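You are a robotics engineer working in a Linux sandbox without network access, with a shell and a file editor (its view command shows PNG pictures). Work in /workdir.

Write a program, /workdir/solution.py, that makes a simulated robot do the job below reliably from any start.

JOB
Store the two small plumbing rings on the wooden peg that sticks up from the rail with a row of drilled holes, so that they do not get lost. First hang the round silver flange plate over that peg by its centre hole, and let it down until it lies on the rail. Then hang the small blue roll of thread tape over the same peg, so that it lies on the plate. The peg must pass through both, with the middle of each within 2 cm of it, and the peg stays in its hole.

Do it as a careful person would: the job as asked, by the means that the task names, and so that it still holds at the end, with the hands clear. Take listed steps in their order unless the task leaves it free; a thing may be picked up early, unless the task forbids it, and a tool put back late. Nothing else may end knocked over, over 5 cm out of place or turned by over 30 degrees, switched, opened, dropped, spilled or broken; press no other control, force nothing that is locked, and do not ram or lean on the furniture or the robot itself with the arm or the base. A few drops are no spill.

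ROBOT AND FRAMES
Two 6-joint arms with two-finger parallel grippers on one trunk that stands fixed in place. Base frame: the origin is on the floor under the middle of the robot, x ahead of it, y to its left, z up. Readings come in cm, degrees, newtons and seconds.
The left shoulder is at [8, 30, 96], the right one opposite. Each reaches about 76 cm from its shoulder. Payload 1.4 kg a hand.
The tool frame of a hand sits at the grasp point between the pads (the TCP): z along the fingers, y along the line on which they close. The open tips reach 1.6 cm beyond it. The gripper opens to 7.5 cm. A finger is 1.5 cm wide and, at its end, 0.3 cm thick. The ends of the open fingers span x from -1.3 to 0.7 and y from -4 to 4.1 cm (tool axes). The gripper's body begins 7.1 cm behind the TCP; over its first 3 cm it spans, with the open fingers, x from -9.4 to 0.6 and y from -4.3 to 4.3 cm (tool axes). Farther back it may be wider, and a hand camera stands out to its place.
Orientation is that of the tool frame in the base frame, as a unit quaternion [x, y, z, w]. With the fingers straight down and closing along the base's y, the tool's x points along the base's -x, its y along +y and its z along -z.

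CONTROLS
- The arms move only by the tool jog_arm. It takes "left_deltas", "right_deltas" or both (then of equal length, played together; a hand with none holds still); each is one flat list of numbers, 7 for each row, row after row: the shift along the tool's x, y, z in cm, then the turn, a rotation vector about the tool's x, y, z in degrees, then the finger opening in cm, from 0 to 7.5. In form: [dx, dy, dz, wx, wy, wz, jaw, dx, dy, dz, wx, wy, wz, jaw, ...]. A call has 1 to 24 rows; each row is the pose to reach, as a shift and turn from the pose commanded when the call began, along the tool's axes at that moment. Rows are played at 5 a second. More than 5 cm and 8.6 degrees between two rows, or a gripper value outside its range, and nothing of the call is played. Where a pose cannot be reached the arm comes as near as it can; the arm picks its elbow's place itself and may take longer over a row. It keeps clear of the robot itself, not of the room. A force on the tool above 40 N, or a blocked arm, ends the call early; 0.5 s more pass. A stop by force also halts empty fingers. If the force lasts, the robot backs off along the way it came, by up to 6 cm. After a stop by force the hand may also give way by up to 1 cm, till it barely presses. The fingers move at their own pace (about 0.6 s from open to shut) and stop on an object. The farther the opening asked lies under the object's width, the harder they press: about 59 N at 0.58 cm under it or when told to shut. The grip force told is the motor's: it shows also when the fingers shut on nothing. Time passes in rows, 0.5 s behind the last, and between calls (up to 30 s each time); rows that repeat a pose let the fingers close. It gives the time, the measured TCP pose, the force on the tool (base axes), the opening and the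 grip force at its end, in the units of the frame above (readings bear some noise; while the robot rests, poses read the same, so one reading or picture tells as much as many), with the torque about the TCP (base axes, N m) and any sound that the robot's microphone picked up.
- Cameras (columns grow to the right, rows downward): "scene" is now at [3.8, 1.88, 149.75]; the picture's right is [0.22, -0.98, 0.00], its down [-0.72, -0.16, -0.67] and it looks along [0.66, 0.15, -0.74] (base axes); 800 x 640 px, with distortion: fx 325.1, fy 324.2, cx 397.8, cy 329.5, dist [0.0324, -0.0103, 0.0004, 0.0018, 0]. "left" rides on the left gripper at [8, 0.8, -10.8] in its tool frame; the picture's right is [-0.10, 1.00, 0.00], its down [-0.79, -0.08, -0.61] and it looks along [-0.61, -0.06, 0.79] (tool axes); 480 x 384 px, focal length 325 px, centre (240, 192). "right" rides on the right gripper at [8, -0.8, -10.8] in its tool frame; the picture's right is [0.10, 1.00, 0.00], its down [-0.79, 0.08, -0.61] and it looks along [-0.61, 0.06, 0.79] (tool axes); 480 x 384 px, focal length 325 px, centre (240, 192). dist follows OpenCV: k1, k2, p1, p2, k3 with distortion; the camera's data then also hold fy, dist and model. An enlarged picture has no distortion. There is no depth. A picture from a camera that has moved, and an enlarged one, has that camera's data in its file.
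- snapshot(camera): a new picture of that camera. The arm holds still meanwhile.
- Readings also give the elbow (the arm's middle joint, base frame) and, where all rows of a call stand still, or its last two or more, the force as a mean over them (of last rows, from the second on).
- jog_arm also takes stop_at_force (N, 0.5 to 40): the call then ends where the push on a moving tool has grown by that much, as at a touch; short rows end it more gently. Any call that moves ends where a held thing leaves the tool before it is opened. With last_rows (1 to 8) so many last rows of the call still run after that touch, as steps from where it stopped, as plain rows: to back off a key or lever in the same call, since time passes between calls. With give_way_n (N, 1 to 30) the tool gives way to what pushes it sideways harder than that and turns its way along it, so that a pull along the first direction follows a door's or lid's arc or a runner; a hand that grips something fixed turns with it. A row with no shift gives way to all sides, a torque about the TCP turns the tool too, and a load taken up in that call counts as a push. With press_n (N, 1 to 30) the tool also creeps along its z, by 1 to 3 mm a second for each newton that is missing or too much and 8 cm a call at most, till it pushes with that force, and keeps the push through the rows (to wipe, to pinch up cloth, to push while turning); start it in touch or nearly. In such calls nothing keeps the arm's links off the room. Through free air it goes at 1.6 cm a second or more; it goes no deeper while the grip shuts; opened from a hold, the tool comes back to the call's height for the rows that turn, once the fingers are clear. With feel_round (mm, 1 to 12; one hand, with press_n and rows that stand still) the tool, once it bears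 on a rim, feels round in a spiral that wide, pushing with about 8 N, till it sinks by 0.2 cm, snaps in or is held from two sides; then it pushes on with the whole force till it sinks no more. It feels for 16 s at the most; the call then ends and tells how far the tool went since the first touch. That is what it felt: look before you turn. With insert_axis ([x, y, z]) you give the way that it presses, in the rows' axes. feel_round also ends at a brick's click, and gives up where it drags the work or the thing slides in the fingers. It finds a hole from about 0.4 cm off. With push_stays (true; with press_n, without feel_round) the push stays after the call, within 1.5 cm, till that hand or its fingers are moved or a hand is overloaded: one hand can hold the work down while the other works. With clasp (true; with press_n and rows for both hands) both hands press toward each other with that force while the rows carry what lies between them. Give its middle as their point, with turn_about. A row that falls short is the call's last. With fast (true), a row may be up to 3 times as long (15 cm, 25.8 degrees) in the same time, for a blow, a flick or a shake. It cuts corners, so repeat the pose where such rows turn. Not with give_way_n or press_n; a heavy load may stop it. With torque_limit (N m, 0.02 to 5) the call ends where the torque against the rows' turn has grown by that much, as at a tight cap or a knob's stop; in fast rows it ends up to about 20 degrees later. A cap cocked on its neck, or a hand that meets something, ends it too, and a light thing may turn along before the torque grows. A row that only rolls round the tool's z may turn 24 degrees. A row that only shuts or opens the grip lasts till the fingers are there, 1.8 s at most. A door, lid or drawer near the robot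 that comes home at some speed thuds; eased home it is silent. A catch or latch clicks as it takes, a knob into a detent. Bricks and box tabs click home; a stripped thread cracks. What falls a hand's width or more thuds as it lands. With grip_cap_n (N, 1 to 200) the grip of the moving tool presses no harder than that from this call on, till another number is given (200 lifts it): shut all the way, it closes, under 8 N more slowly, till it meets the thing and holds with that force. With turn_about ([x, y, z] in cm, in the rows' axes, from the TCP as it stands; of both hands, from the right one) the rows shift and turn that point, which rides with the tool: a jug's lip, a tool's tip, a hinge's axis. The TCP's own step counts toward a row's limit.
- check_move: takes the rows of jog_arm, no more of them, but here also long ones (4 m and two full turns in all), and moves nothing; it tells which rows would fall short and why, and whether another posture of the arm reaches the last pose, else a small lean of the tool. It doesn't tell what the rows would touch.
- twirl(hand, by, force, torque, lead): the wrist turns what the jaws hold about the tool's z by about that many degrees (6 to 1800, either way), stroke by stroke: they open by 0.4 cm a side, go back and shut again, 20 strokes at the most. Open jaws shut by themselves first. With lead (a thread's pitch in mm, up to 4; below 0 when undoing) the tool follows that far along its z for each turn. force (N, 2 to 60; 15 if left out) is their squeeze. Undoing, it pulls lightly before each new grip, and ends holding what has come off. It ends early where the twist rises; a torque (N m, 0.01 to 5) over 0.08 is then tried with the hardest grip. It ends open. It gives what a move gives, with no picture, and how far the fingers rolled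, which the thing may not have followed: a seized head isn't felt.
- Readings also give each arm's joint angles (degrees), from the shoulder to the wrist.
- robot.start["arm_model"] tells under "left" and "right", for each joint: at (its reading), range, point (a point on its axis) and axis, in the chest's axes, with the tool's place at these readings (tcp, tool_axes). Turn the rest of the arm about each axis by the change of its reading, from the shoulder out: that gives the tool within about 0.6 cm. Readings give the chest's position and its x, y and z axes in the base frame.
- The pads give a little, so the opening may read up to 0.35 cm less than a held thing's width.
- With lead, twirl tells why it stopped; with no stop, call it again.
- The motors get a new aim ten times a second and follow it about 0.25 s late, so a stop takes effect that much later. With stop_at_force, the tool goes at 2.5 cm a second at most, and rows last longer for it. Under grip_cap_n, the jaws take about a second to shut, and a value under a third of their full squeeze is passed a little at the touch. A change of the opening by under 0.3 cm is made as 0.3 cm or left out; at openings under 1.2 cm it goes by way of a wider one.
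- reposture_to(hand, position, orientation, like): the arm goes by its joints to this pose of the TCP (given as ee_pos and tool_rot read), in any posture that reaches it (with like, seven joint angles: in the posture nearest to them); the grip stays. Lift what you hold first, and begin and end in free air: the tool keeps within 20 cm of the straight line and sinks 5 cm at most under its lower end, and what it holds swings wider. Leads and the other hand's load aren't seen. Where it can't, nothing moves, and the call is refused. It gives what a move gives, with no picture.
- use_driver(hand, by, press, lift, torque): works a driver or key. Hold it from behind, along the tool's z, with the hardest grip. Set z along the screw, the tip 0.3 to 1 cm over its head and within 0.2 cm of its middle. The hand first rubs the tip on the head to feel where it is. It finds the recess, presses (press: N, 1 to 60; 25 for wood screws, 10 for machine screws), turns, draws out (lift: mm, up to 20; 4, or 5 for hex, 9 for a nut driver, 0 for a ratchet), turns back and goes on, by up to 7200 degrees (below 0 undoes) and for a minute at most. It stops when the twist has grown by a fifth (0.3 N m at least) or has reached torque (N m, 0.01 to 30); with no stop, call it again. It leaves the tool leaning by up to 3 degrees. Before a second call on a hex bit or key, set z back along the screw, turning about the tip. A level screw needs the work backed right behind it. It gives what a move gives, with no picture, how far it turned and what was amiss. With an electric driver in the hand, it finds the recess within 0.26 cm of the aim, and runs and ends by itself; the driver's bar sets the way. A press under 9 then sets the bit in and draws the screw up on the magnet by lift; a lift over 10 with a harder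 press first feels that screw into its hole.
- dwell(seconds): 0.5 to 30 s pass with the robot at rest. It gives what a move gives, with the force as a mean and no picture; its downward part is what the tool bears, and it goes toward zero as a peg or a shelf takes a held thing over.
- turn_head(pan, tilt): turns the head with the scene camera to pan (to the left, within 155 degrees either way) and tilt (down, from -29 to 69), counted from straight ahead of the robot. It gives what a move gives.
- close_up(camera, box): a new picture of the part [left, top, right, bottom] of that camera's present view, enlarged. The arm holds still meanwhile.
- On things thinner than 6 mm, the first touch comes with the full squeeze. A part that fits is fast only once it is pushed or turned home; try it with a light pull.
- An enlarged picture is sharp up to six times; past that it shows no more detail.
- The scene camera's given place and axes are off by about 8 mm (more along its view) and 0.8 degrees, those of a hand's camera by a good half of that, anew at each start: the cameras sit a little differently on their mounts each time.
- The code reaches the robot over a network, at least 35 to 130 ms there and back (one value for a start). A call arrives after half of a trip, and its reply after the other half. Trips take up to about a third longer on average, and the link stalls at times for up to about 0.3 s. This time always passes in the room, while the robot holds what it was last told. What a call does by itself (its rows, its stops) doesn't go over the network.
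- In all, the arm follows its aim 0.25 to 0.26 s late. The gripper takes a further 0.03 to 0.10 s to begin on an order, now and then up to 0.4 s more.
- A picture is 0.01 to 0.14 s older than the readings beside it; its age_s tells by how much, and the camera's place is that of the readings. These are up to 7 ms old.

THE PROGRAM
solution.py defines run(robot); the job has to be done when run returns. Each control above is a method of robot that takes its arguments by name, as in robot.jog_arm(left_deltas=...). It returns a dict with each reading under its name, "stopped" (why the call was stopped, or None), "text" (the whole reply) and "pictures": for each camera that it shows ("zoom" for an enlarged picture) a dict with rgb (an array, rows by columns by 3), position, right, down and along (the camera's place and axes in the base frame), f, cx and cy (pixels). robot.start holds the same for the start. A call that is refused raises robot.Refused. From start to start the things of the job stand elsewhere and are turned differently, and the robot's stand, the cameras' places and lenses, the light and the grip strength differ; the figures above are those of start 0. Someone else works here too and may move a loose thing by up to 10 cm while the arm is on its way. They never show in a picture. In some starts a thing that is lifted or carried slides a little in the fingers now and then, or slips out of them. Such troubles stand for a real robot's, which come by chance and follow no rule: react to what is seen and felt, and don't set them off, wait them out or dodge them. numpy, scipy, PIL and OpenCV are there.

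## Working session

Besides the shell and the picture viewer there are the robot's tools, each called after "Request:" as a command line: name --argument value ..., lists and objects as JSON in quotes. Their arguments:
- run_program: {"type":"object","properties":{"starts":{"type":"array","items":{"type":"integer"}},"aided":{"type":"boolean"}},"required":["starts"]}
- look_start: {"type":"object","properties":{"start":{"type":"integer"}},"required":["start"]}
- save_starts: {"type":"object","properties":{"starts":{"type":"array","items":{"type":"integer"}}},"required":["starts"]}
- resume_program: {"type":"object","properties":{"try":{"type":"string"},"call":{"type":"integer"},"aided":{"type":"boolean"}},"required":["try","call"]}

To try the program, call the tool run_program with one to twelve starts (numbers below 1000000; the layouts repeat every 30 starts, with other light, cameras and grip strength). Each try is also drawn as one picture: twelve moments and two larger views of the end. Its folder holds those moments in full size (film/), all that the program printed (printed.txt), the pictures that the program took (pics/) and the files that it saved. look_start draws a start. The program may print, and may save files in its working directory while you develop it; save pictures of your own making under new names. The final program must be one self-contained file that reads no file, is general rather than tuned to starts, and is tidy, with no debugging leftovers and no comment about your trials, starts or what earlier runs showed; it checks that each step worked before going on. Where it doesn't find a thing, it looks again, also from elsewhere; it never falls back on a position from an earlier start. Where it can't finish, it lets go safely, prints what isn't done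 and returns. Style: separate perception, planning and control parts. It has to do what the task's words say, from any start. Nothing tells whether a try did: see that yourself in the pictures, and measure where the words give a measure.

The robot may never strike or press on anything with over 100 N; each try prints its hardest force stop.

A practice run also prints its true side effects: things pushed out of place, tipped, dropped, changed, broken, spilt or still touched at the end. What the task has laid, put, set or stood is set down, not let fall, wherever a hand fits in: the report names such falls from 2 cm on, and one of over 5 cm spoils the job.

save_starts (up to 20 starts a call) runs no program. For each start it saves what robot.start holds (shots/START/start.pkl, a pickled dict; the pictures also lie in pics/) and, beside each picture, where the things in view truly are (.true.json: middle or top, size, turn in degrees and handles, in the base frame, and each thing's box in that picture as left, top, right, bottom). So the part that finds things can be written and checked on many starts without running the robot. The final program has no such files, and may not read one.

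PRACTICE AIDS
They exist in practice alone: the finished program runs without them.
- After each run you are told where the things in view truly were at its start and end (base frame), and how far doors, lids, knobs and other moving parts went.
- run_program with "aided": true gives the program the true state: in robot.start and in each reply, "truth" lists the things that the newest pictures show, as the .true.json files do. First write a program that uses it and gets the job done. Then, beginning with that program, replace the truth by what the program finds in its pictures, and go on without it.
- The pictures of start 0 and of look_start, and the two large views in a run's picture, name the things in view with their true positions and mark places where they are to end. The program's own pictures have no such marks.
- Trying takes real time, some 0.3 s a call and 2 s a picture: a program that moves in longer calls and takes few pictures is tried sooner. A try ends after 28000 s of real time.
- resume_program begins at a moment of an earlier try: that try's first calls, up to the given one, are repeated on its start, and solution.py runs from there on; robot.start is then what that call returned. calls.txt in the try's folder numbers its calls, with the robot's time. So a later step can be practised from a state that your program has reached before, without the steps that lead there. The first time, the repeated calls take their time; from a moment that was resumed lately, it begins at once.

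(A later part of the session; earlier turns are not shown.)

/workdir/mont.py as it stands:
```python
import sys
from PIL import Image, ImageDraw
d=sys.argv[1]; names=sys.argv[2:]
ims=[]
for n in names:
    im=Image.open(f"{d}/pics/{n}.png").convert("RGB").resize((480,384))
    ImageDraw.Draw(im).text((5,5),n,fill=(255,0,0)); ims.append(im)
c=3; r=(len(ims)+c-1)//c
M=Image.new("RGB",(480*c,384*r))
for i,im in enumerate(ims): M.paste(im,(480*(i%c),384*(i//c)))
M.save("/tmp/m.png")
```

View /tmp/m.png

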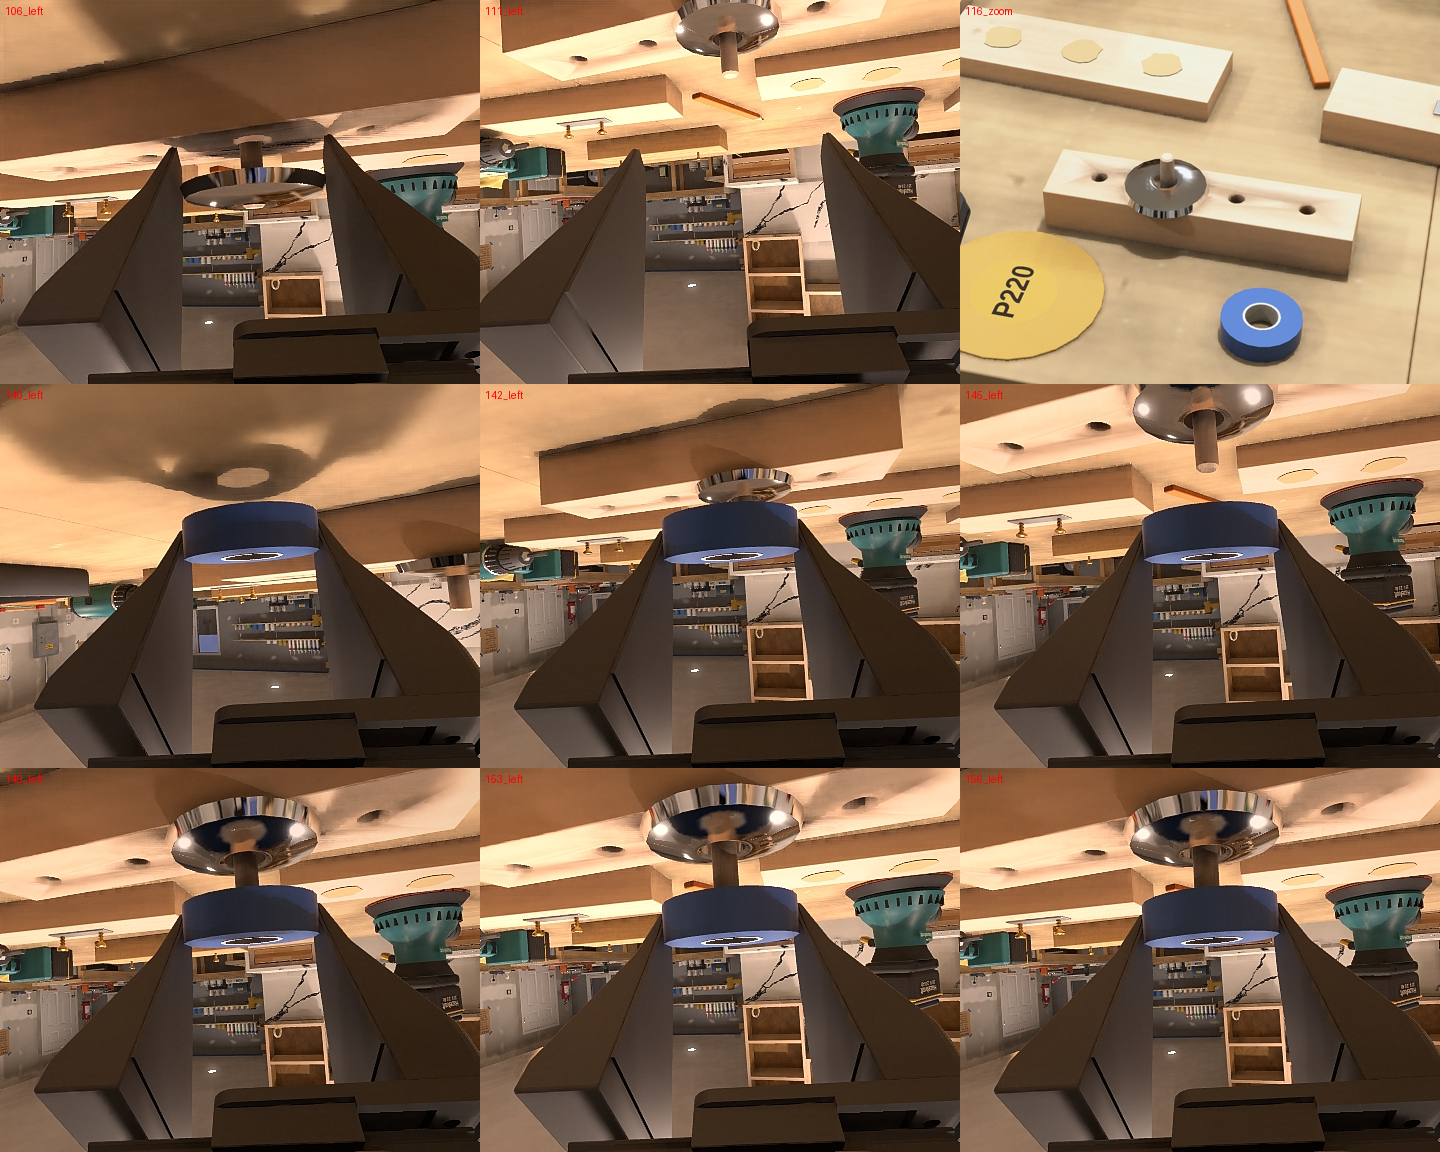

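Request:
run_program --starts '[100,101,102,103,104,105,106,107,108,109]'

```text
start 100: the program ran to its end; ended at 132 s after 94 calls; force stops 0; side effects: none; picture: runs/047_start100/film.png
truly, at the start (base frame, cm): pipe flange middle [60.0, 5.0, 90.5], turned 0.0 degrees; fitter's bench top top [98.0, 5.0, 90.0], turned 90.0 degrees; thread tape middle [61.7, 17.0, 90.7], turned -78.0 degrees; sanding disc middle [60.5, 32.0, 90.1], turned 0.0 degrees; shelf pin middle [60.0, -20.0, 90.8], turned 178.0 degrees; cabinet knob middle [62.3, -32.0, 91.7], turned 65.0 degrees; hardware tray middle [66.0, -25.0, 91.5], turned 90.0 degrees; cabinet knob middle [66.8, -32.4, 91.7], turned 93.0 degrees; cup hinge middle [67.4, -25.4, 91.1], turned -171.0 degrees; wood glue bottle middle [63.0, 47.0, 98.4], turned 60.0 degrees; shelf pin middle [64.3, -12.4, 90.8], turned -163.0 degrees; cabinet knob middle [70.8, -32.3, 91.7], turned 95.0 degrees; cup hinge middle [67.5, -17.3, 91.1], turned -177.0 degrees; joining peg middle [70.0, 23.5, 93.7], turned 0.0 degrees; dowelled rail middle [70.0, 21.0, 91.7], turned 90.0 degrees; cabinet knob middle [71.2, -36.8, 91.7], turned 110.0 degrees
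truly, at the end (base frame, cm): pipe flange middle [70.1, 23.5, 93.8], turned -8.0 degrees; fitter's bench top top [98.0, 5.0, 90.0], turned 90.0 degrees; thread tape middle [70.2, 23.4, 95.1], turned -71.0 degrees; sanding disc middle [60.5, 32.0, 90.1], turned 0.0 degrees; shelf pin middle [60.0, -20.0, 90.8], turned 178.0 degrees; cabinet knob middle [62.3, -32.0, 91.7], turned 65.0 degrees; hardware tray middle [66.0, -25.0, 91.5], turned 90.0 degrees; cabinet knob middle [66.8, -32.4, 91.7], turned 93.0 degrees; joining peg middle [70.0, 23.5, 93.7], turned 0.0 degrees; cup hinge middle [67.4, -25.4, 91.1], turned -171.0 degrees; dowelled rail middle [70.0, 21.0, 91.7], turned 90.0 degrees; shelf pin middle [64.3, -12.4, 90.8], turned -163.0 degrees; cabinet knob middle [70.8, -32.3, 91.7], turned 95.0 degrees; cup hinge middle [67.5, -17.3, 91.1], turned -177.0 degrees; cabinet knob middle [71.2, -36.8, 91.7], turned 110.0 degrees; shelf pin middle [68.3, -12.5, 90.8], turned -171.0 degrees
truly, parts that move: hinge stile screw slides from 0 (shut) to 14 (open) mm: 0 at the start, 0 to 0 on the way, 0 at the end
Done: the flange plate lies on the peg.
Done: the roll of tape lies on the peg.

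start 101: the program ran to its end; ended at 134 s after 96 calls; force stops 0; side effects: none; picture: runs/047_start101/film.png
truly, at the start (base frame, cm): pipe flange middle [55.0, 0.0, 90.5], turned 0.0 degrees; fitter's bench top top [93.0, 0.0, 90.0], turned 90.0 degrees; thread tape middle [57.4, 14.5, 90.7], turned -177.0 degrees; shelf pin middle [55.0, -25.0, 90.8], turned 178.0 degrees; sanding disc middle [55.5, 27.0, 90.1], turned 0.0 degrees; hardware tray middle [61.0, -30.0, 91.5], turned 90.0 degrees; shelf pin middle [59.3, -17.4, 90.8], turned -163.0 degrees; wood glue bottle middle [58.0, 42.0, 98.4], turned 60.0 degrees; cup hinge middle [62.4, -30.4, 91.1], turned -171.0 degrees; cup hinge middle [62.5, -22.3, 91.1], turned -177.0 degrees; shelf pin middle [63.3, -17.5, 90.8], turned -171.0 degrees; joining peg middle [65.0, 18.5, 93.7], turned 0.0 degrees; dowelled rail middle [65.0, 16.0, 91.7], turned 90.0 degrees; shelf pin middle [66.7, -17.4, 90.8], turned -165.0 degrees; drawer pull middle [68.0, -58.0, 90.5], turned 80.0 degrees; digital level button middle [72.5, 54.8, 95.0], slid to -0.0 (shut 0.0, open 0.4)
truly, at the end (base frame, cm): pipe flange middle [65.1, 18.5, 93.8], turned -12.0 degrees; fitter's bench top top [93.0, 0.0, 90.0], turned 90.0 degrees; thread tape middle [65.0, 18.7, 95.0], turned -172.0 degrees; shelf pin middle [55.0, -25.0, 90.8], turned 178.0 degrees; sanding disc middle [55.5, 27.0, 90.1], turned 0.0 degrees; hardware tray middle [61.0, -30.0, 91.5], turned 90.0 degrees; shelf pin middle [59.3, -17.4, 90.8], turned -163.0 degrees; cup hinge middle [62.4, -30.4, 91.1], turned -171.0 degrees; cup hinge middle [62.5, -22.3, 91.1], turned -177.0 degrees; joining peg middle [65.0, 18.5, 93.7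], turned 0.0 degrees; shelf pin middle [63.3, -17.5, 90.8], turned -171.0 degrees; dowelled rail middle [65.0, 16.0, 91.7], turned 90.0 degrees; shelf pin middle [66.7, -17.4, 90.8], turned -165.0 degrees; sanding disc middle [58.0, 56.0, 90.1], turned 0.0 degrees; filled rail middle [82.0, 30.0, 90.9], turned 86.0 degrees; drawer pull middle [68.0, -58.0, 90.5], turned 80.0 degrees
truly, parts that move: digital level button slides from 0 (shut) to 4 (open) mm: -0 at the start, -0 to -0 on the way, -0 at the end; hinge stile screw slides from 0 (shut) to 14 (open) mm: 0 at the start, 0 to 0 on the way, 0 at the end; drill chuck turns from 0 (shut) to 360 (open) degrees: 0 at the start, 0 to 0 on the way, 0 at the end
Done: the flange plate lies on the peg.
Done: the roll of tape lies on the peg.

start 102: the program ran to its end; ended at 134 s after 94 calls; force stops 0; side effects: none; picture: runs/047_start102/film.png
truly, at the start (base frame, cm): pipe flange middle [55.0, 0.0, 90.5], turned 0.0 degrees; fitter's bench top top [93.0, 0.0, 90.0], turned 90.0 degrees; thread tape middle [57.1, 13.3, 90.7], turned -47.0 degrees; shelf pin middle [55.0, -25.0, 90.8], turned 178.0 degrees; sanding disc middle [55.5, 27.0, 90.1], turned 0.0 degrees; hardware tray middle [61.0, -30.0, 91.5], turned 90.0 degrees; shelf pin middle [59.3, -17.4, 90.8], turned -163.0 degrees; wood glue bottle middle [58.0, 42.0, 98.4], turned 60.0 degrees; cup hinge middle [62.4, -30.4, 91.1], turned -171.0 degrees; cup hinge middle [62.5, -22.3, 91.1], turned -177.0 degrees; shelf pin middle [63.3, -17.5, 90.8], turned -171.0 degrees; joining peg middle [65.0, 18.5, 93.7], turned 0.0 degrees; dowelled rail middle [65.0, 16.0, 91.7], turned 90.0 degrees; shelf pin middle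 [66.7, -17.4, 90.8], turned -165.0 degrees; digital level button middle [72.5, 54.8, 95.0], slid to -0.0 (shut 0.0, open 0.4); filled rail middle [82.0, 30.0, 90.9], turned 86.0 degrees
truly, at the end (base frame, cm): pipe flange middle [65.1, 18.5, 93.8], turned -16.0 degrees; fitter's bench top top [93.0, 0.0, 90.0], turned 90.0 degrees; thread tape middle [64.9, 18.6, 95.0], turned -40.0 degrees; shelf pin middle [55.0, -25.0, 90.8], turned 178.0 degrees; sanding disc middle [55.5, 27.0, 90.1], turned 0.0 degrees; hardware tray middle [61.0, -30.0, 91.5], turned 90.0 degrees; shelf pin middle [59.3, -17.4, 90.8], turned -163.0 degrees; cup hinge middle [62.4, -30.4, 91.1], turned -171.0 degrees; cup hinge middle [62.5, -22.3, 91.1], turned -177.0 degrees; joining peg middle [65.0, 18.5, 93.7], turned 0.0 degrees; shelf pin middle [63.3, -17.5, 90.8], turned -171.0 degrees; dowelled rail middle [65.0, 16.0, 91.7], turned 90.0 degrees; shelf pin middle [66.7, -17.4, 90.8], turned -165.0 degrees; sanding disc middle [58.0, 56.0, 90.1], turned 0.0 degrees; filled rail middle [82.0, 30.0, 90.9], turned 86.0 degrees
truly, parts that move: digital level button slides from 0 (shut) to 4 (open) mm: -0 at the start, -0 to -0 on the way, -0 at the end; hinge stile screw slides from 0 (shut) to 14 (open) mm: 0 at the start, 0 to 0 on the way, 0 at the end; drill chuck turns from 0 (shut) to 360 (open) degrees: 0 at the start, 0 to 0 on the way, 0 at the end
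Done: the flange plate lies on the peg.
Done: the roll of tape lies on the peg.

start 103: the program ran to its end; ended at 128 s after 96 calls; force stops 0; side effects: none; picture: runs/047_start103/film.png
truly, at the start (base frame, cm): pipe flange middle [55.0, 0.0, 90.5], turned 0.0 degrees; fitter's bench top top [93.0, 0.0, 90.0], turned 90.0 degrees; thread tape middle [56.3, 15.5, 90.7], turned -174.0 degrees; sanding disc middle [55.5, 27.0, 90.1], turned 0.0 degrees; cabinet knob middle [56.7, -41.8, 91.7], turned 70.0 degrees; hardware tray middle [61.0, -30.0, 91.5], turned 90.0 degrees; shelf pin middle [59.3, -17.4, 90.8], turned -163.0 degrees; wood glue bottle middle [58.0, 42.0, 98.4], turned 60.0 degrees; cup hinge middle [62.4, -30.4, 91.1], turned -171.0 degrees; cup hinge middle [62.5, -22.3, 91.1], turned -177.0 degrees; shelf pin middle [63.3, -17.5, 90.8], turned -171.0 degrees; joining peg middle [65.0, 18.5, 93.7], turned 0.0 degrees; dowelled rail middle [65.0, 16.0, 91.7], turned 90.0 degrees; shelf pin middle [66.7, -17.4, 90.8], turned -165.0 degrees; drawer pull middle [68.0, -58.0, 90.5], turned 80.0 degrees; digital level button middle [72.5, 54.8, 95.0], slid to -0.0 (shut 0.0, open 0.4)
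truly, at the end (base frame, cm): pipe flange middle [65.3, 18.3, 93.8], turned -19.0 degrees; fitter's bench top top [93.0, 0.0, 90.0], turned 90.0 degrees; thread tape middle [65.1, 18.5, 95.0], turned -169.0 degrees; sanding disc middle [55.5, 27.0, 90.1], turned 0.0 degrees; cabinet knob middle [56.7, -41.8, 91.7], turned 70.0 degrees; hardware tray middle [61.0, -30.0, 91.5], turned 90.0 degrees; shelf pin middle [59.3, -17.4, 90.8], turned -163.0 degrees; cup hinge middle [62.4, -30.4, 91.1], turned -171.0 degrees; cup hinge middle [62.5, -22.3, 91.1], turned -177.0 degrees; joining peg middle [65.0, 18.5, 93.7], turned 0.0 degrees; shelf pin middle [63.3, -17.5, 90.8], turned -171.0 degrees; dowelled rail middle [65.0, 16.0, 91.7], turned 90.0 degrees; shelf pin middle [66.7, -17.4, 90.8], turned -165.0 degrees; sanding disc middle [58.0, 56.0, 90.1], turned 0.0 degrees; filled rail middle [82.0, 30.0, 90.9], turned 86.0 degrees; drawer pull middle [68.0, -58.0, 90.5], turned 80.0 degrees
truly, parts that move: digital level button slides from 0 (shut) to 4 (open) mm: -0 at the start, -0 to -0 on the way, -0 at the end; hinge stile screw slides from 0 (shut) to 14 (open) mm: 0 at the start, 0 to 0 on the way, 0 at the end; drill chuck turns from 0 (shut) to 360 (open) degrees: 0 at the start, 0 to 0 on the way, 0 at the end
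Done: the flange plate lies on the peg.
Done: the roll of tape lies on the peg.

start 104: the program ran to its end; ended at 136 s after 97 calls; force stops 0; side effects: none; picture: runs/047_start104/film.png
truly, at the start (base frame, cm): pipe flange middle [55.0, -5.0, 90.5], turned 0.0 degrees; fitter's bench top top [93.0, -5.0, 90.0], turned 90.0 degrees; thread tape middle [52.7, 6.0, 90.7], turned 153.0 degrees; shelf pin middle [55.0, -30.0, 90.8], turned 178.0 degrees; sanding disc middle [55.5, 22.0, 90.1], turned 0.0 degrees; wood glue bottle middle [58.0, 37.0, 98.4], turned 60.0 degrees; shelf pin middle [59.3, -22.4, 90.8], turned -163.0 degrees; hardware tray middle [61.0, -35.0, 91.5], turned 90.0 degrees; cup hinge middle [62.5, -27.3, 91.1], turned -177.0 degrees; cup hinge middle [62.4, -35.4, 91.1], turned -171.0 degrees; cabinet knob middle [56.7, -46.8, 91.7], turned 70.0 degrees; shelf pin middle [63.3, -22.5, 90.8], turned -171.0 degrees; sanding disc middle [58.0, 51.0, 90.1], turned 0.0 degrees; shelf pin middle [66.7, -22.4, 90.8], turned -165.0 degrees; joining peg middle [65.0, 13.5, 93.7], turned 0.0 degrees; dowelled rail middle [65.0, 11.0, 91.7], turned 90.0 degrees
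truly, at the end (base frame, cm): pipe flange middle [65.6, 13.2, 93.8], turned -16.0 degrees; fitter's bench top top [93.0, -5.0, 90.0], turned 90.0 degrees; thread tape middle [64.8, 13.0, 95.0], turned 169.0 degrees; shelf pin middle [55.0, -30.0, 90.8], turned 178.0 degrees; wood glue bottle middle [58.0, 37.0, 98.4], turned 60.0 degrees; sanding disc middle [55.5, 22.0, 90.1], turned 0.0 degrees; shelf pin middle [59.3, -22.4, 90.8], turned -163.0 degrees; hardware tray middle [61.0, -35.0, 91.5], turned 90.0 degrees; cup hinge middle [62.5, -27.3, 91.1], turned -177.0 degrees; cup hinge middle [62.4, -35.4, 91.1], turned -171.0 degrees; cabinet knob middle [56.7, -46.8, 91.7], turned 70.0 degrees; shelf pin middle [63.3, -22.5, 90.8], turned -171.0 degrees; sanding disc middle [58.0, 51.0, 90.1], turned 0.0 degrees; shelf pin middle [66.7, -22.4, 90.8], turned -165.0 degrees; joining peg middle [65.3, 13.4, 93.7], turned 1.0 degrees; dowelled rail middle [65.2, 11.0, 91.7], turned 89.0 degrees
truly, parts that move: hinge stile screw slides from 0 (shut) to 14 (open) mm: 0 at the start, 0 to 0 on the way, 0 at the end; drill chuck turns from 0 (shut) to 360 (open) degrees: 0 at the start, 0 to 0 on the way, 0 at the end
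Setback: the flange plate is not between the fingers.
Done: the flange plate lies on the peg.
Done: the roll of tape lies on the peg.

start 105: the program ran to its end; ended at 151 s after 107 calls; force stops 0; side effects: none; picture: runs/047_start105/film.png
truly, at the start (base frame, cm): pipe flange middle [60.0, -5.0, 90.5], turned 0.0 degrees; fitter's bench top top [98.0, -5.0, 90.0], turned 90.0 degrees; thread tape middle [56.1, 10.2, 90.7], turned 42.0 degrees; shelf pin middle [60.0, -30.0, 90.8], turned 178.0 degrees; sanding disc middle [60.5, 22.0, 90.1], turned 0.0 degrees; wood glue bottle middle [63.0, 37.0, 98.4], turned 60.0 degrees; shelf pin middle [64.3, -22.4, 90.8], turned -163.0 degrees; hardware tray middle [66.0, -35.0, 91.5], turned 90.0 degrees; cup hinge middle [67.5, -27.3, 91.1], turned -177.0 degrees; cup hinge middle [67.4, -35.4, 91.1], turned -171.0 degrees; shelf pin middle [68.3, -22.5, 90.8], turned -171.0 degrees; shelf pin middle [71.7, -22.4, 90.8], turned -165.0 degrees; joining peg middle [70.0, 13.5, 93.7], turned 0.0 degrees; dowelled rail middle [70.0, 11.0, 91.7], turned 90.0 degrees; cabinet knob middle [71.2, -46.8, 91.7], turned 110.0 degrees; digital level button middle [77.5, 49.8, 95.0], slid to -0.0 (shut 0.0, open 0.4)
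truly, at the end (base frame, cm): pipe flange middle [70.0, 13.5, 93.8], turned -8.0 degrees; fitter's bench top top [98.0, -5.0, 90.0], turned 90.0 degrees; thread tape middle [69.7, 13.8, 95.0], turned 50.0 degrees; shelf pin middle [60.0, -30.0, 90.8], turned 178.0 degrees; wood glue bottle middle [63.0, 37.0, 98.4], turned 60.0 degrees; sanding disc middle [60.5, 22.0, 90.1], turned 0.0 degrees; shelf pin middle [64.3, -22.4, 90.8], turned -163.0 degrees; hardware tray middle [66.0, -35.0, 91.5], turned 90.0 degrees; cup hinge middle [67.5, -27.3, 91.1], turned -177.0 degrees; cup hinge middle [67.4, -35.4, 91.1], turned -171.0 degrees; shelf pin middle [68.3, -22.5, 90.8], turned -171.0 degrees; sanding disc middle [63.0, 51.0, 90.1], turned 0.0 degrees; joining peg middle [70.0, 13.5, 93.7], turned 0.0 degrees; shelf pin middle [71.7, -22.4, 90.8], turned -165.0 degrees; dowelled rail middle [70.0, 11.0, 91.7], turned 90.0 degrees; cabinet knob middle [71.2, -46.8, 91.7], turned 110.0 degrees
truly, parts that move: digital level button slides from 0 (shut) to 4 (open) mm: -0 at the start, -0 to -0 on the way, -0 at the end; hinge stile screw slides from 0 (shut) to 14 (open) mm: 0 at the start, 0 to 0 on the way, 0 at the end
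Done: the flange plate lies on the peg.
Done: the roll of tape lies on the peg.

start 106: the program ran to its end; ended at 489 s after 248 calls; force stops 0; side effects: disc tipped; flange tipped; disc on the floor; flange on the floor; disc was pushed out of place; disc was dropped, not set down; picture: runs/047_start106/film.png
truly, at the start (base frame, cm): pipe flange middle [55.0, -5.0, 90.5], turned 0.0 degrees; fitter's bench top top [93.0, -5.0, 90.0], turned 90.0 degrees; thread tape middle [56.2, 7.5, 90.7], turned -115.0 degrees; shelf pin middle [55.0, -30.0, 90.8], turned 178.0 degrees; sanding disc middle [55.5, 22.0, 90.1], turned 0.0 degrees; wood glue bottle middle [58.0, 37.0, 98.4], turned 60.0 degrees; shelf pin middle [59.3, -22.4, 90.8], turned -163.0 degrees; hardware tray middle [61.0, -35.0, 91.5], turned 90.0 degrees; cup hinge middle [62.5, -27.3, 91.1], turned -177.0 degrees; cup hinge middle [62.4, -35.4, 91.1], turned -171.0 degrees; shelf pin middle [63.3, -22.5, 90.8], turned -171.0 degrees; sanding disc middle [58.0, 51.0, 90.1], turned 0.0 degrees; shelf pin middle [66.7, -22.4, 90.8], turned -165.0 degrees; joining peg middle [65.0, 13.5, 93.7], turned 0.0 degrees; dowelled rail middle [65.0, 11.0, 91.7], turned 90.0 degrees; digital level button middle [72.5, 49.8, 95.0], slid to -0.0 (shut 0.0, open 0.4)
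truly, at the end (base frame, cm): pipe flange middle [26.4, 220.3, 0.5], turned 38.0 degrees; fitter's bench top top [93.0, -5.0, 90.0], turned 90.0 degrees; thread tape middle [56.2, 7.5, 90.7], turned -115.0 degrees; shelf pin middle [55.0, -30.0, 90.8], turned 178.0 degrees; wood glue bottle middle [58.0, 37.0, 98.4], turned 60.0 degrees; shelf pin middle [59.3, -22.4, 90.8], turned -163.0 degrees; hardware tray middle [61.0, -35.0, 91.5], turned 90.0 degrees; cup hinge middle [62.5, -27.3, 91.1], turned -177.0 degrees; cup hinge middle [62.4, -35.4, 91.1], turned -171.0 degrees; shelf pin middle [63.3, -22.5, 90.8], turned -171.0 degrees; shelf pin middle [66.7, -22.4, 90.8], turned -165.0 degrees; sanding disc middle [58.0, 51.0, 90.1], turned 0.0 degrees; joining peg middle [65.2, 13.5, 93.7], turned -1.0 degrees; dowelled rail middle [65.2, 11.0, 91.7], turned 89.0 degrees; filled rail middle [82.0, 25.0, 90.9], turned 86.0 degrees
truly, parts that move: digital level button slides from 0 (shut) to 4 (open) mm: -0 at the start, -0 to -0 on the way, -0 at the end; hinge stile screw slides from 0 (shut) to 14 (open) mm: 0 at the start, 0 to 0 on the way, 0 at the end; drill chuck turns from 0 (shut) to 360 (open) degrees: 0 at the start, 0 to 0 on the way, 0 at the end
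Setback: the flange plate is not to be seen between the fingers.
Setback: the flange plate is not where it was.
Setback: the flange plate is not to be seen.
Setback: the flange plate is not to be seen.
Setback: the flange plate is not to be seen.
Setback: the flange plate is not to be seen.
Setback: the flange plate is not to be seen.
Not done: the flange plate is not on the peg.
Not done: the roll of tape is not on the peg.

start 107: the program ran to its end; ended at 160 s after 115 calls; force stops 0; side effects: none; picture: runs/047_start107/film.png
truly, at the start (base frame, cm): pipe flange middle [55.0, -5.0, 90.5], turned 0.0 degrees; fitter's bench top top [93.0, -5.0, 90.0], turned 90.0 degrees; thread tape middle [57.4, 7.4, 90.7], turned 107.0 degrees; shelf pin middle [55.0, -30.0, 90.8], turned 178.0 degrees; sanding disc middle [55.5, 22.0, 90.1], turned 0.0 degrees; shelf pin middle [59.3, -22.4, 90.8], turned -163.0 degrees; hardware tray middle [61.0, -35.0, 91.5], turned 90.0 degrees; cup hinge middle [62.5, -27.3, 91.1], turned -177.0 degrees; cabinet knob middle [56.7, -46.8, 91.7], turned 70.0 degrees; cup hinge middle [62.4, -35.4, 91.1], turned -171.0 degrees; shelf pin middle [63.3, -22.5, 90.8], turned -171.0 degrees; sanding disc middle [58.0, 51.0, 90.1], turned 0.0 degrees; shelf pin middle [66.7, -22.4, 90.8], turned -165.0 degrees; joining peg middle [65.0, 13.5, 93.7], turned 0.0 degrees; dowelled rail middle [65.0, 11.0, 91.7], turned 90.0 degrees; digital level button middle [72.5, 49.8, 95.0], slid to -0.0 (shut 0.0, open 0.4)
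truly, at the end (base frame, cm): pipe flange middle [65.3, 13.4, 93.8], turned -18.0 degrees; fitter's bench top top [93.0, -5.0, 90.0], turned 90.0 degrees; thread tape middle [65.2, 13.6, 95.0], turned 120.0 degrees; shelf pin middle [55.0, -30.0, 90.8], turned 178.0 degrees; wood glue bottle middle [58.0, 37.0, 98.4], turned 60.0 degrees; sanding disc middle [55.5, 22.0, 90.1], turned 0.0 degrees; shelf pin middle [59.3, -22.4, 90.8], turned -163.0 degrees; hardware tray middle [61.0, -35.0, 91.5], turned 90.0 degrees; cup hinge middle [62.5, -27.3, 91.1], turned -177.0 degrees; cabinet knob middle [56.7, -46.8, 91.7], turned 70.0 degrees; cup hinge middle [62.4, -35.4, 91.1], turned -171.0 degrees; shelf pin middle [63.3, -22.5, 90.8], turned -171.0 degrees; sanding disc middle [58.0, 51.0, 90.1], turned 0.0 degrees; shelf pin middle [66.7, -22.4, 90.8], turned -165.0 degrees; joining peg middle [65.0, 13.5, 93.7], turned 0.0 degrees; dowelled rail middle [65.0, 11.0, 91.7], turned 90.0 degrees
truly, parts that move: digital level button slides from 0 (shut) to 4 (open) mm: -0 at the start, -0 to -0 on the way, -0 at the end; hinge stile screw slides from 0 (shut) to 14 (open) mm: 0 at the start, 0 to 0 on the way, 0 at the end; drill chuck turns from 0 (shut) to 360 (open) degrees: 0 at the start, 0 to 0 on the way, 0 at the end
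Setback: the roll of tape is not where it was.
Done: the flange plate lies on the peg.
Done: the roll of tape lies on the peg.

start 108: the program ran to its end; ended at 348 s after 174 calls; force stops 0; side effects: flange tipped; flange on the floor; picture: runs/047_start108/film.png
truly, at the start (base frame, cm): pipe flange middle [60.0, -5.0, 90.5], turned 0.0 degrees; fitter's bench top top [98.0, -5.0, 90.0], turned 90.0 degrees; thread tape middle [58.7, 5.6, 90.7], turned 44.0 degrees; shelf pin middle [60.0, -30.0, 90.8], turned 178.0 degrees; sanding disc middle [60.5, 22.0, 90.1], turned 0.0 degrees; wood glue bottle middle [63.0, 37.0, 98.4], turned 60.0 degrees; shelf pin middle [64.3, -22.4, 90.8], turned -163.0 degrees; hardware tray middle [66.0, -35.0, 91.5], turned 90.0 degrees; cup hinge middle [67.5, -27.3, 91.1], turned -177.0 degrees; cup hinge middle [67.4, -35.4, 91.1], turned -171.0 degrees; shelf pin middle [68.3, -22.5, 90.8], turned -171.0 degrees; shelf pin middle [71.7, -22.4, 90.8], turned -165.0 degrees; joining peg middle [70.0, 13.5, 93.7], turned 0.0 degrees; dowelled rail middle [70.0, 11.0, 91.7], turned 90.0 degrees; digital level button middle [77.5, 49.8, 95.0], slid to -0.0 (shut 0.0, open 0.4)
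truly, at the end (base frame, cm): fitter's bench top top [98.0, -5.0, 90.0], turned 90.0 degrees; thread tape middle [58.7, 5.6, 90.7], turned 44.0 degrees; shelf pin middle [60.0, -30.0, 90.8], turned 178.0 degrees; sanding disc middle [60.5, 22.0, 90.1], turned 0.0 degrees; wood glue bottle middle [63.0, 37.0, 98.4], turned 60.0 degrees; shelf pin middle [64.3, -22.4, 90.8], turned -163.0 degrees; hardware tray middle [66.0, -35.0, 91.5], turned 90.0 degrees; cup hinge middle [67.5, -27.3, 91.1], turned -177.0 degrees; cup hinge middle [67.4, -35.4, 91.1], turned -171.0 degrees; shelf pin middle [68.3, -22.5, 90.8], turned -171.0 degrees; sanding disc middle [63.0, 51.0, 90.1], turned 0.0 degrees; joining peg middle [70.0, 13.5, 93.7], turned 0.0 degrees; shelf pin middle [71.7, -22.4, 90.8], turned -165.0 degrees; cabinet knob middle [70.8, -42.3, 91.7], turned 95.0 degrees; dowelled rail middle [70.0, 11.0, 91.7], turned 90.0 degrees; digital level middle [77.0, 57.0, 92.2], turned 92.0 degrees
truly, parts that move: digital level button slides from 0 (shut) to 4 (open) mm: -0 at the start, -0 to -0 on the way, -0 at the end; hinge stile screw slides from 0 (shut) to 14 (open) mm: 0 at the start, 0 to 0 on the way, 0 at the end
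Setback: the flange plate is not where it was.
Setback: the flange plate is not to be seen.
Setback: the flange plate is not to be seen.
Setback: the flange plate is not to be seen.
Setback: the flange plate is not to be seen.
Setback: the flange plate is not to be seen.
Not done: the flange plate is not on the peg.
Not done: the roll of tape is not on the peg.

start 109: the program ran to its end; ended at 127 s after 90 calls; force stops 0; side effects: none; picture: runs/047_start109/film.png
truly, at the start (base frame, cm): pipe flange middle [55.0, 0.0, 90.5], turned 0.0 degrees; fitter's bench top top [93.0, 0.0, 90.0], turned 90.0 degrees; thread tape middle [57.3, 11.5, 90.7], turned -171.0 degrees; shelf pin middle [55.0, -25.0, 90.8], turned 178.0 degrees; sanding disc middle [55.5, 27.0, 90.1], turned 0.0 degrees; hardware tray middle [61.0, -30.0, 91.5], turned 90.0 degrees; shelf pin middle [59.3, -17.4, 90.8], turned -163.0 degrees; wood glue bottle middle [58.0, 42.0, 98.4], turned 60.0 degrees; cup hinge middle [62.4, -30.4, 91.1], turned -171.0 degrees; cup hinge middle [62.5, -22.3, 91.1], turned -177.0 degrees; shelf pin middle [63.3, -17.5, 90.8], turned -171.0 degrees; joining peg middle [65.0, 18.5, 93.7], turned 0.0 degrees; dowelled rail middle [65.0, 16.0, 91.7], turned 90.0 degrees; shelf pin middle [66.7, -17.4, 90.8], turned -165.0 degrees; digital level button middle [72.5, 54.8, 95.0], slid to -0.0 (shut 0.0, open 0.4); filled rail middle [82.0, 30.0, 90.9], turned 86.0 degrees
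truly, at the end (base frame, cm): pipe flange middle [65.2, 18.6, 93.8], turned -9.0 degrees; fitter's bench top top [93.0, 0.0, 90.0], turned 90.0 degrees; thread tape middle [65.1, 18.5, 95.0], turned -162.0 degrees; shelf pin middle [55.0, -25.0, 90.8], turned 178.0 degrees; sanding disc middle [55.5, 27.0, 90.1], turned 0.0 degrees; hardware tray middle [61.0, -30.0, 91.5], turned 90.0 degrees; shelf pin middle [59.3, -17.4, 90.8], turned -163.0 degrees; cup hinge middle [62.4, -30.4, 91.1], turned -171.0 degrees; cup hinge middle [62.5, -22.3, 91.1], turned -177.0 degrees; joining peg middle [65.0, 18.5, 93.7], turned 0.0 degrees; shelf pin middle [63.3, -17.5, 90.8], turned -171.0 degrees; dowelled rail middle [65.0, 16.0, 91.7], turned 90.0 degrees; shelf pin middle [66.7, -17.4, 90.8], turned -165.0 degrees; sanding disc middle [58.0, 56.0, 90.1], turned 0.0 degrees; filled rail middle [82.0, 30.0, 90.9], turned 86.0 degrees
truly, parts that move: digital level button slides from 0 (shut) to 4 (open) mm: -0 at the start, -0 to -0 on the way, -0 at the end; hinge stile screw slides from 0 (shut) to 14 (open) mm: 0 at the start, 0 to 0 on the way, 0 at the end
Done: the flange plate lies on the peg.
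Done: the roll of tape lies on the peg.
```

```bash
cd /workdir && for s in 106 108 104; do echo $s; ls runs/047_start$s/pics | grep png | sed 's/.png//' | tr '\n' ' ' | cut -c1-900; echo; done
```

```text
106
000_left 000_right 000_scene 002_left 003_zoom 004_zoom 005_zoom 007_zoom 009_left 013_left 016_left 018_left 020_left 023_left 025_left 028_left 033_left 036_left 038_left 040_left 043_left 045_left 047_left 050_left 052_left 059_left 062_left 064_left 066_left 069_left 071_left 077_left 079_left 088_zoom 089_zoom 091_zoom 092_zoom 094_left 098_left 100_left 103_left 105_left 107_left 110_left 112_left 117_left 119_left 121_left 124_left 126_left 128_left 130_left 132_left 135_left 142_left 144_left 146_left 148_left 152_zoom 153_zoom 154_zoom 157_scene 158_zoom 159_zoom 160_zoom 162_scene 163_zoom 164_zoom 165_zoom 166_zoom 167_zoom 169_left 172_left 174_left 177_left 180_zoom 181_zoom 182_zoom 184_zoom 185_zoom 187_scene 188_zoom 189_zoom 190_zoom 192_scene 193_zoom 194_zoom 195_zoom 197_left 200_left 202_left 204_left 208_zoom 209_zoom 210_zoom 212_scene 213_zoom 214_zoom 215_zoom 21

108
000_left 000_right 000_scene 002_left 003_zoom 004_zoom 005_zoom 007_zoom 009_left 013_left 016_left 018_left 020_left 023_left 025_left 028_left 033_left 036_left 038_left 040_left 043_left 045_left 047_left 050_left 052_left 054_left 062_left 066_zoom 067_zoom 068_zoom 071_scene 072_zoom 073_zoom 074_zoom 077_scene 078_zoom 079_zoom 080_zoom 083_left 086_left 089_left 092_left 096_zoom 097_zoom 098_zoom 101_scene 102_zoom 103_zoom 104_zoom 105_zoom 108_scene 109_zoom 110_zoom 111_zoom 112_zoom 113_zoom 116_left 118_left 121_left 123_left 127_zoom 128_zoom 129_zoom 130_zoom 133_scene 134_zoom 135_zoom 136_zoom 138_scene 139_zoom 140_zoom 141_zoom 142_zoom 143_zoom 145_left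 148_left 150_left 153_left 156_zoom 157_zoom 158_zoom 161_scene 162_zoom 163_zoom 164_zoom 166_scene 167_zoom 168_zoom 169_zoom 171_left 174_left 176_left 178_left 182_zoom 183_zoom 184_zoom 187_scene 188_zoom 189_zoo

104
000_left 000_right 000_scene 002_left 003_zoom 004_zoom 005_zoom 007_zoom 009_left 013_left 016_left 018_left 020_left 023_left 025_left 027_left 029_left 032_left 034_left 041_left 044_left 046_left 048_left 051_left 057_left 060_left 062_left 065_left 067_left 072_zoom 073_zoom 075_zoom 076_zoom 078_left 082_left 085_left 087_left 089_left 092_left 096_left 099_left 101_left 103_left 106_left 108_left 110_left 115_left 
```

View /workdir/runs/047_start106/film.png

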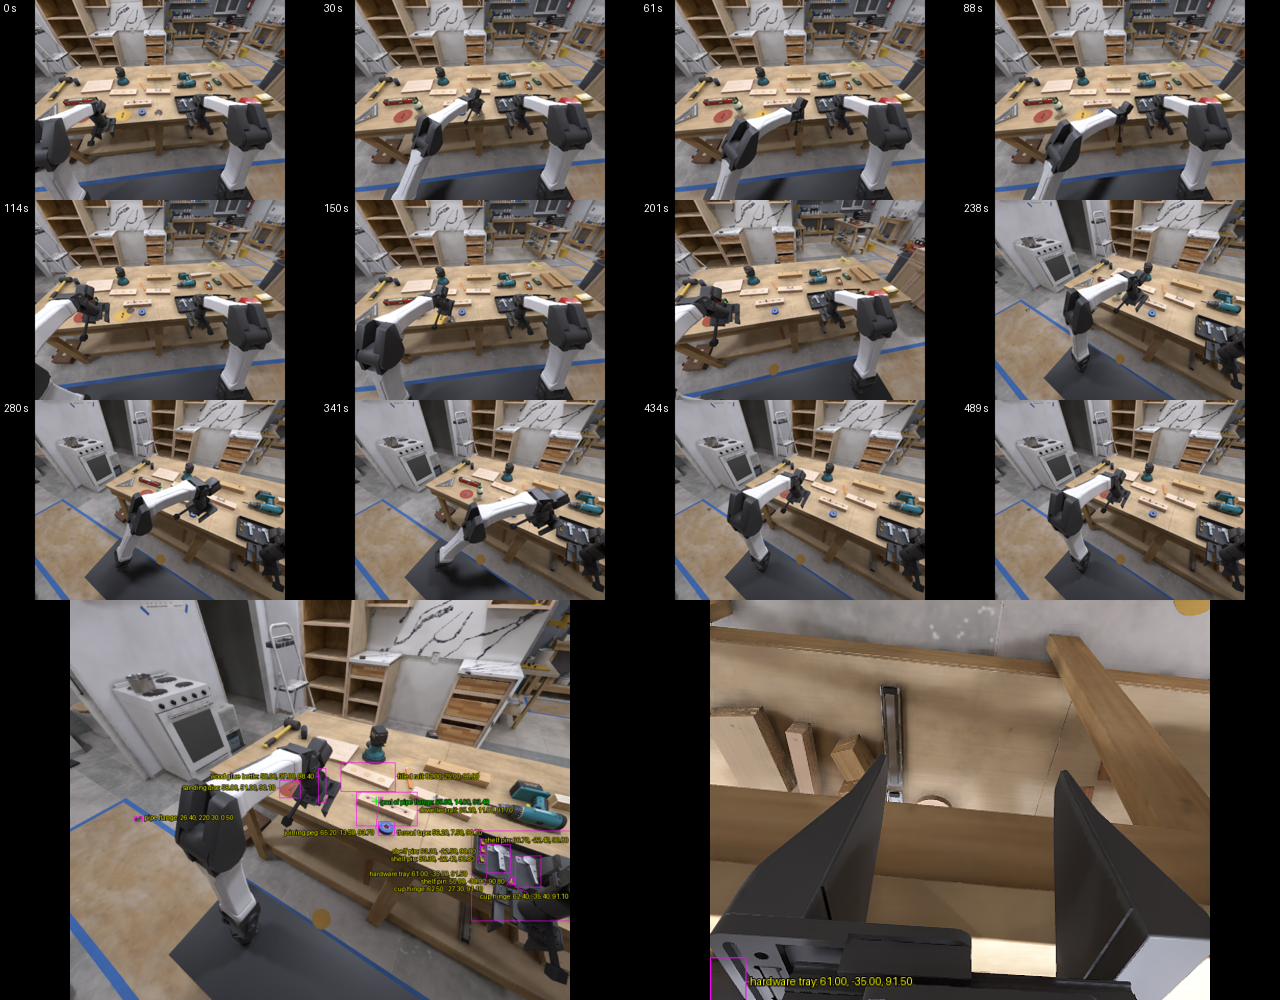

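```bash
cd /workdir && python mont.py runs/047_start106 052_left 059_left 062_left 064_left 066_left 069_left 071_left 077_left 079_left 089_zoom 098_left 112_left; cp /tmp/m.png /tmp/ma.png; python mont.py runs/047_start106 117_left 124_left 128_left 132_left 135_left 142_left 144_left 146_left 148_left; cp /tmp/m.png /tmp/mb.png;  python mont.py runs/047_start108 033_left 038_left 040_left 043_left 045_left 047_left 050_left 052_left 054_left 062_left 066_zoom
```

```text
(no output)
```

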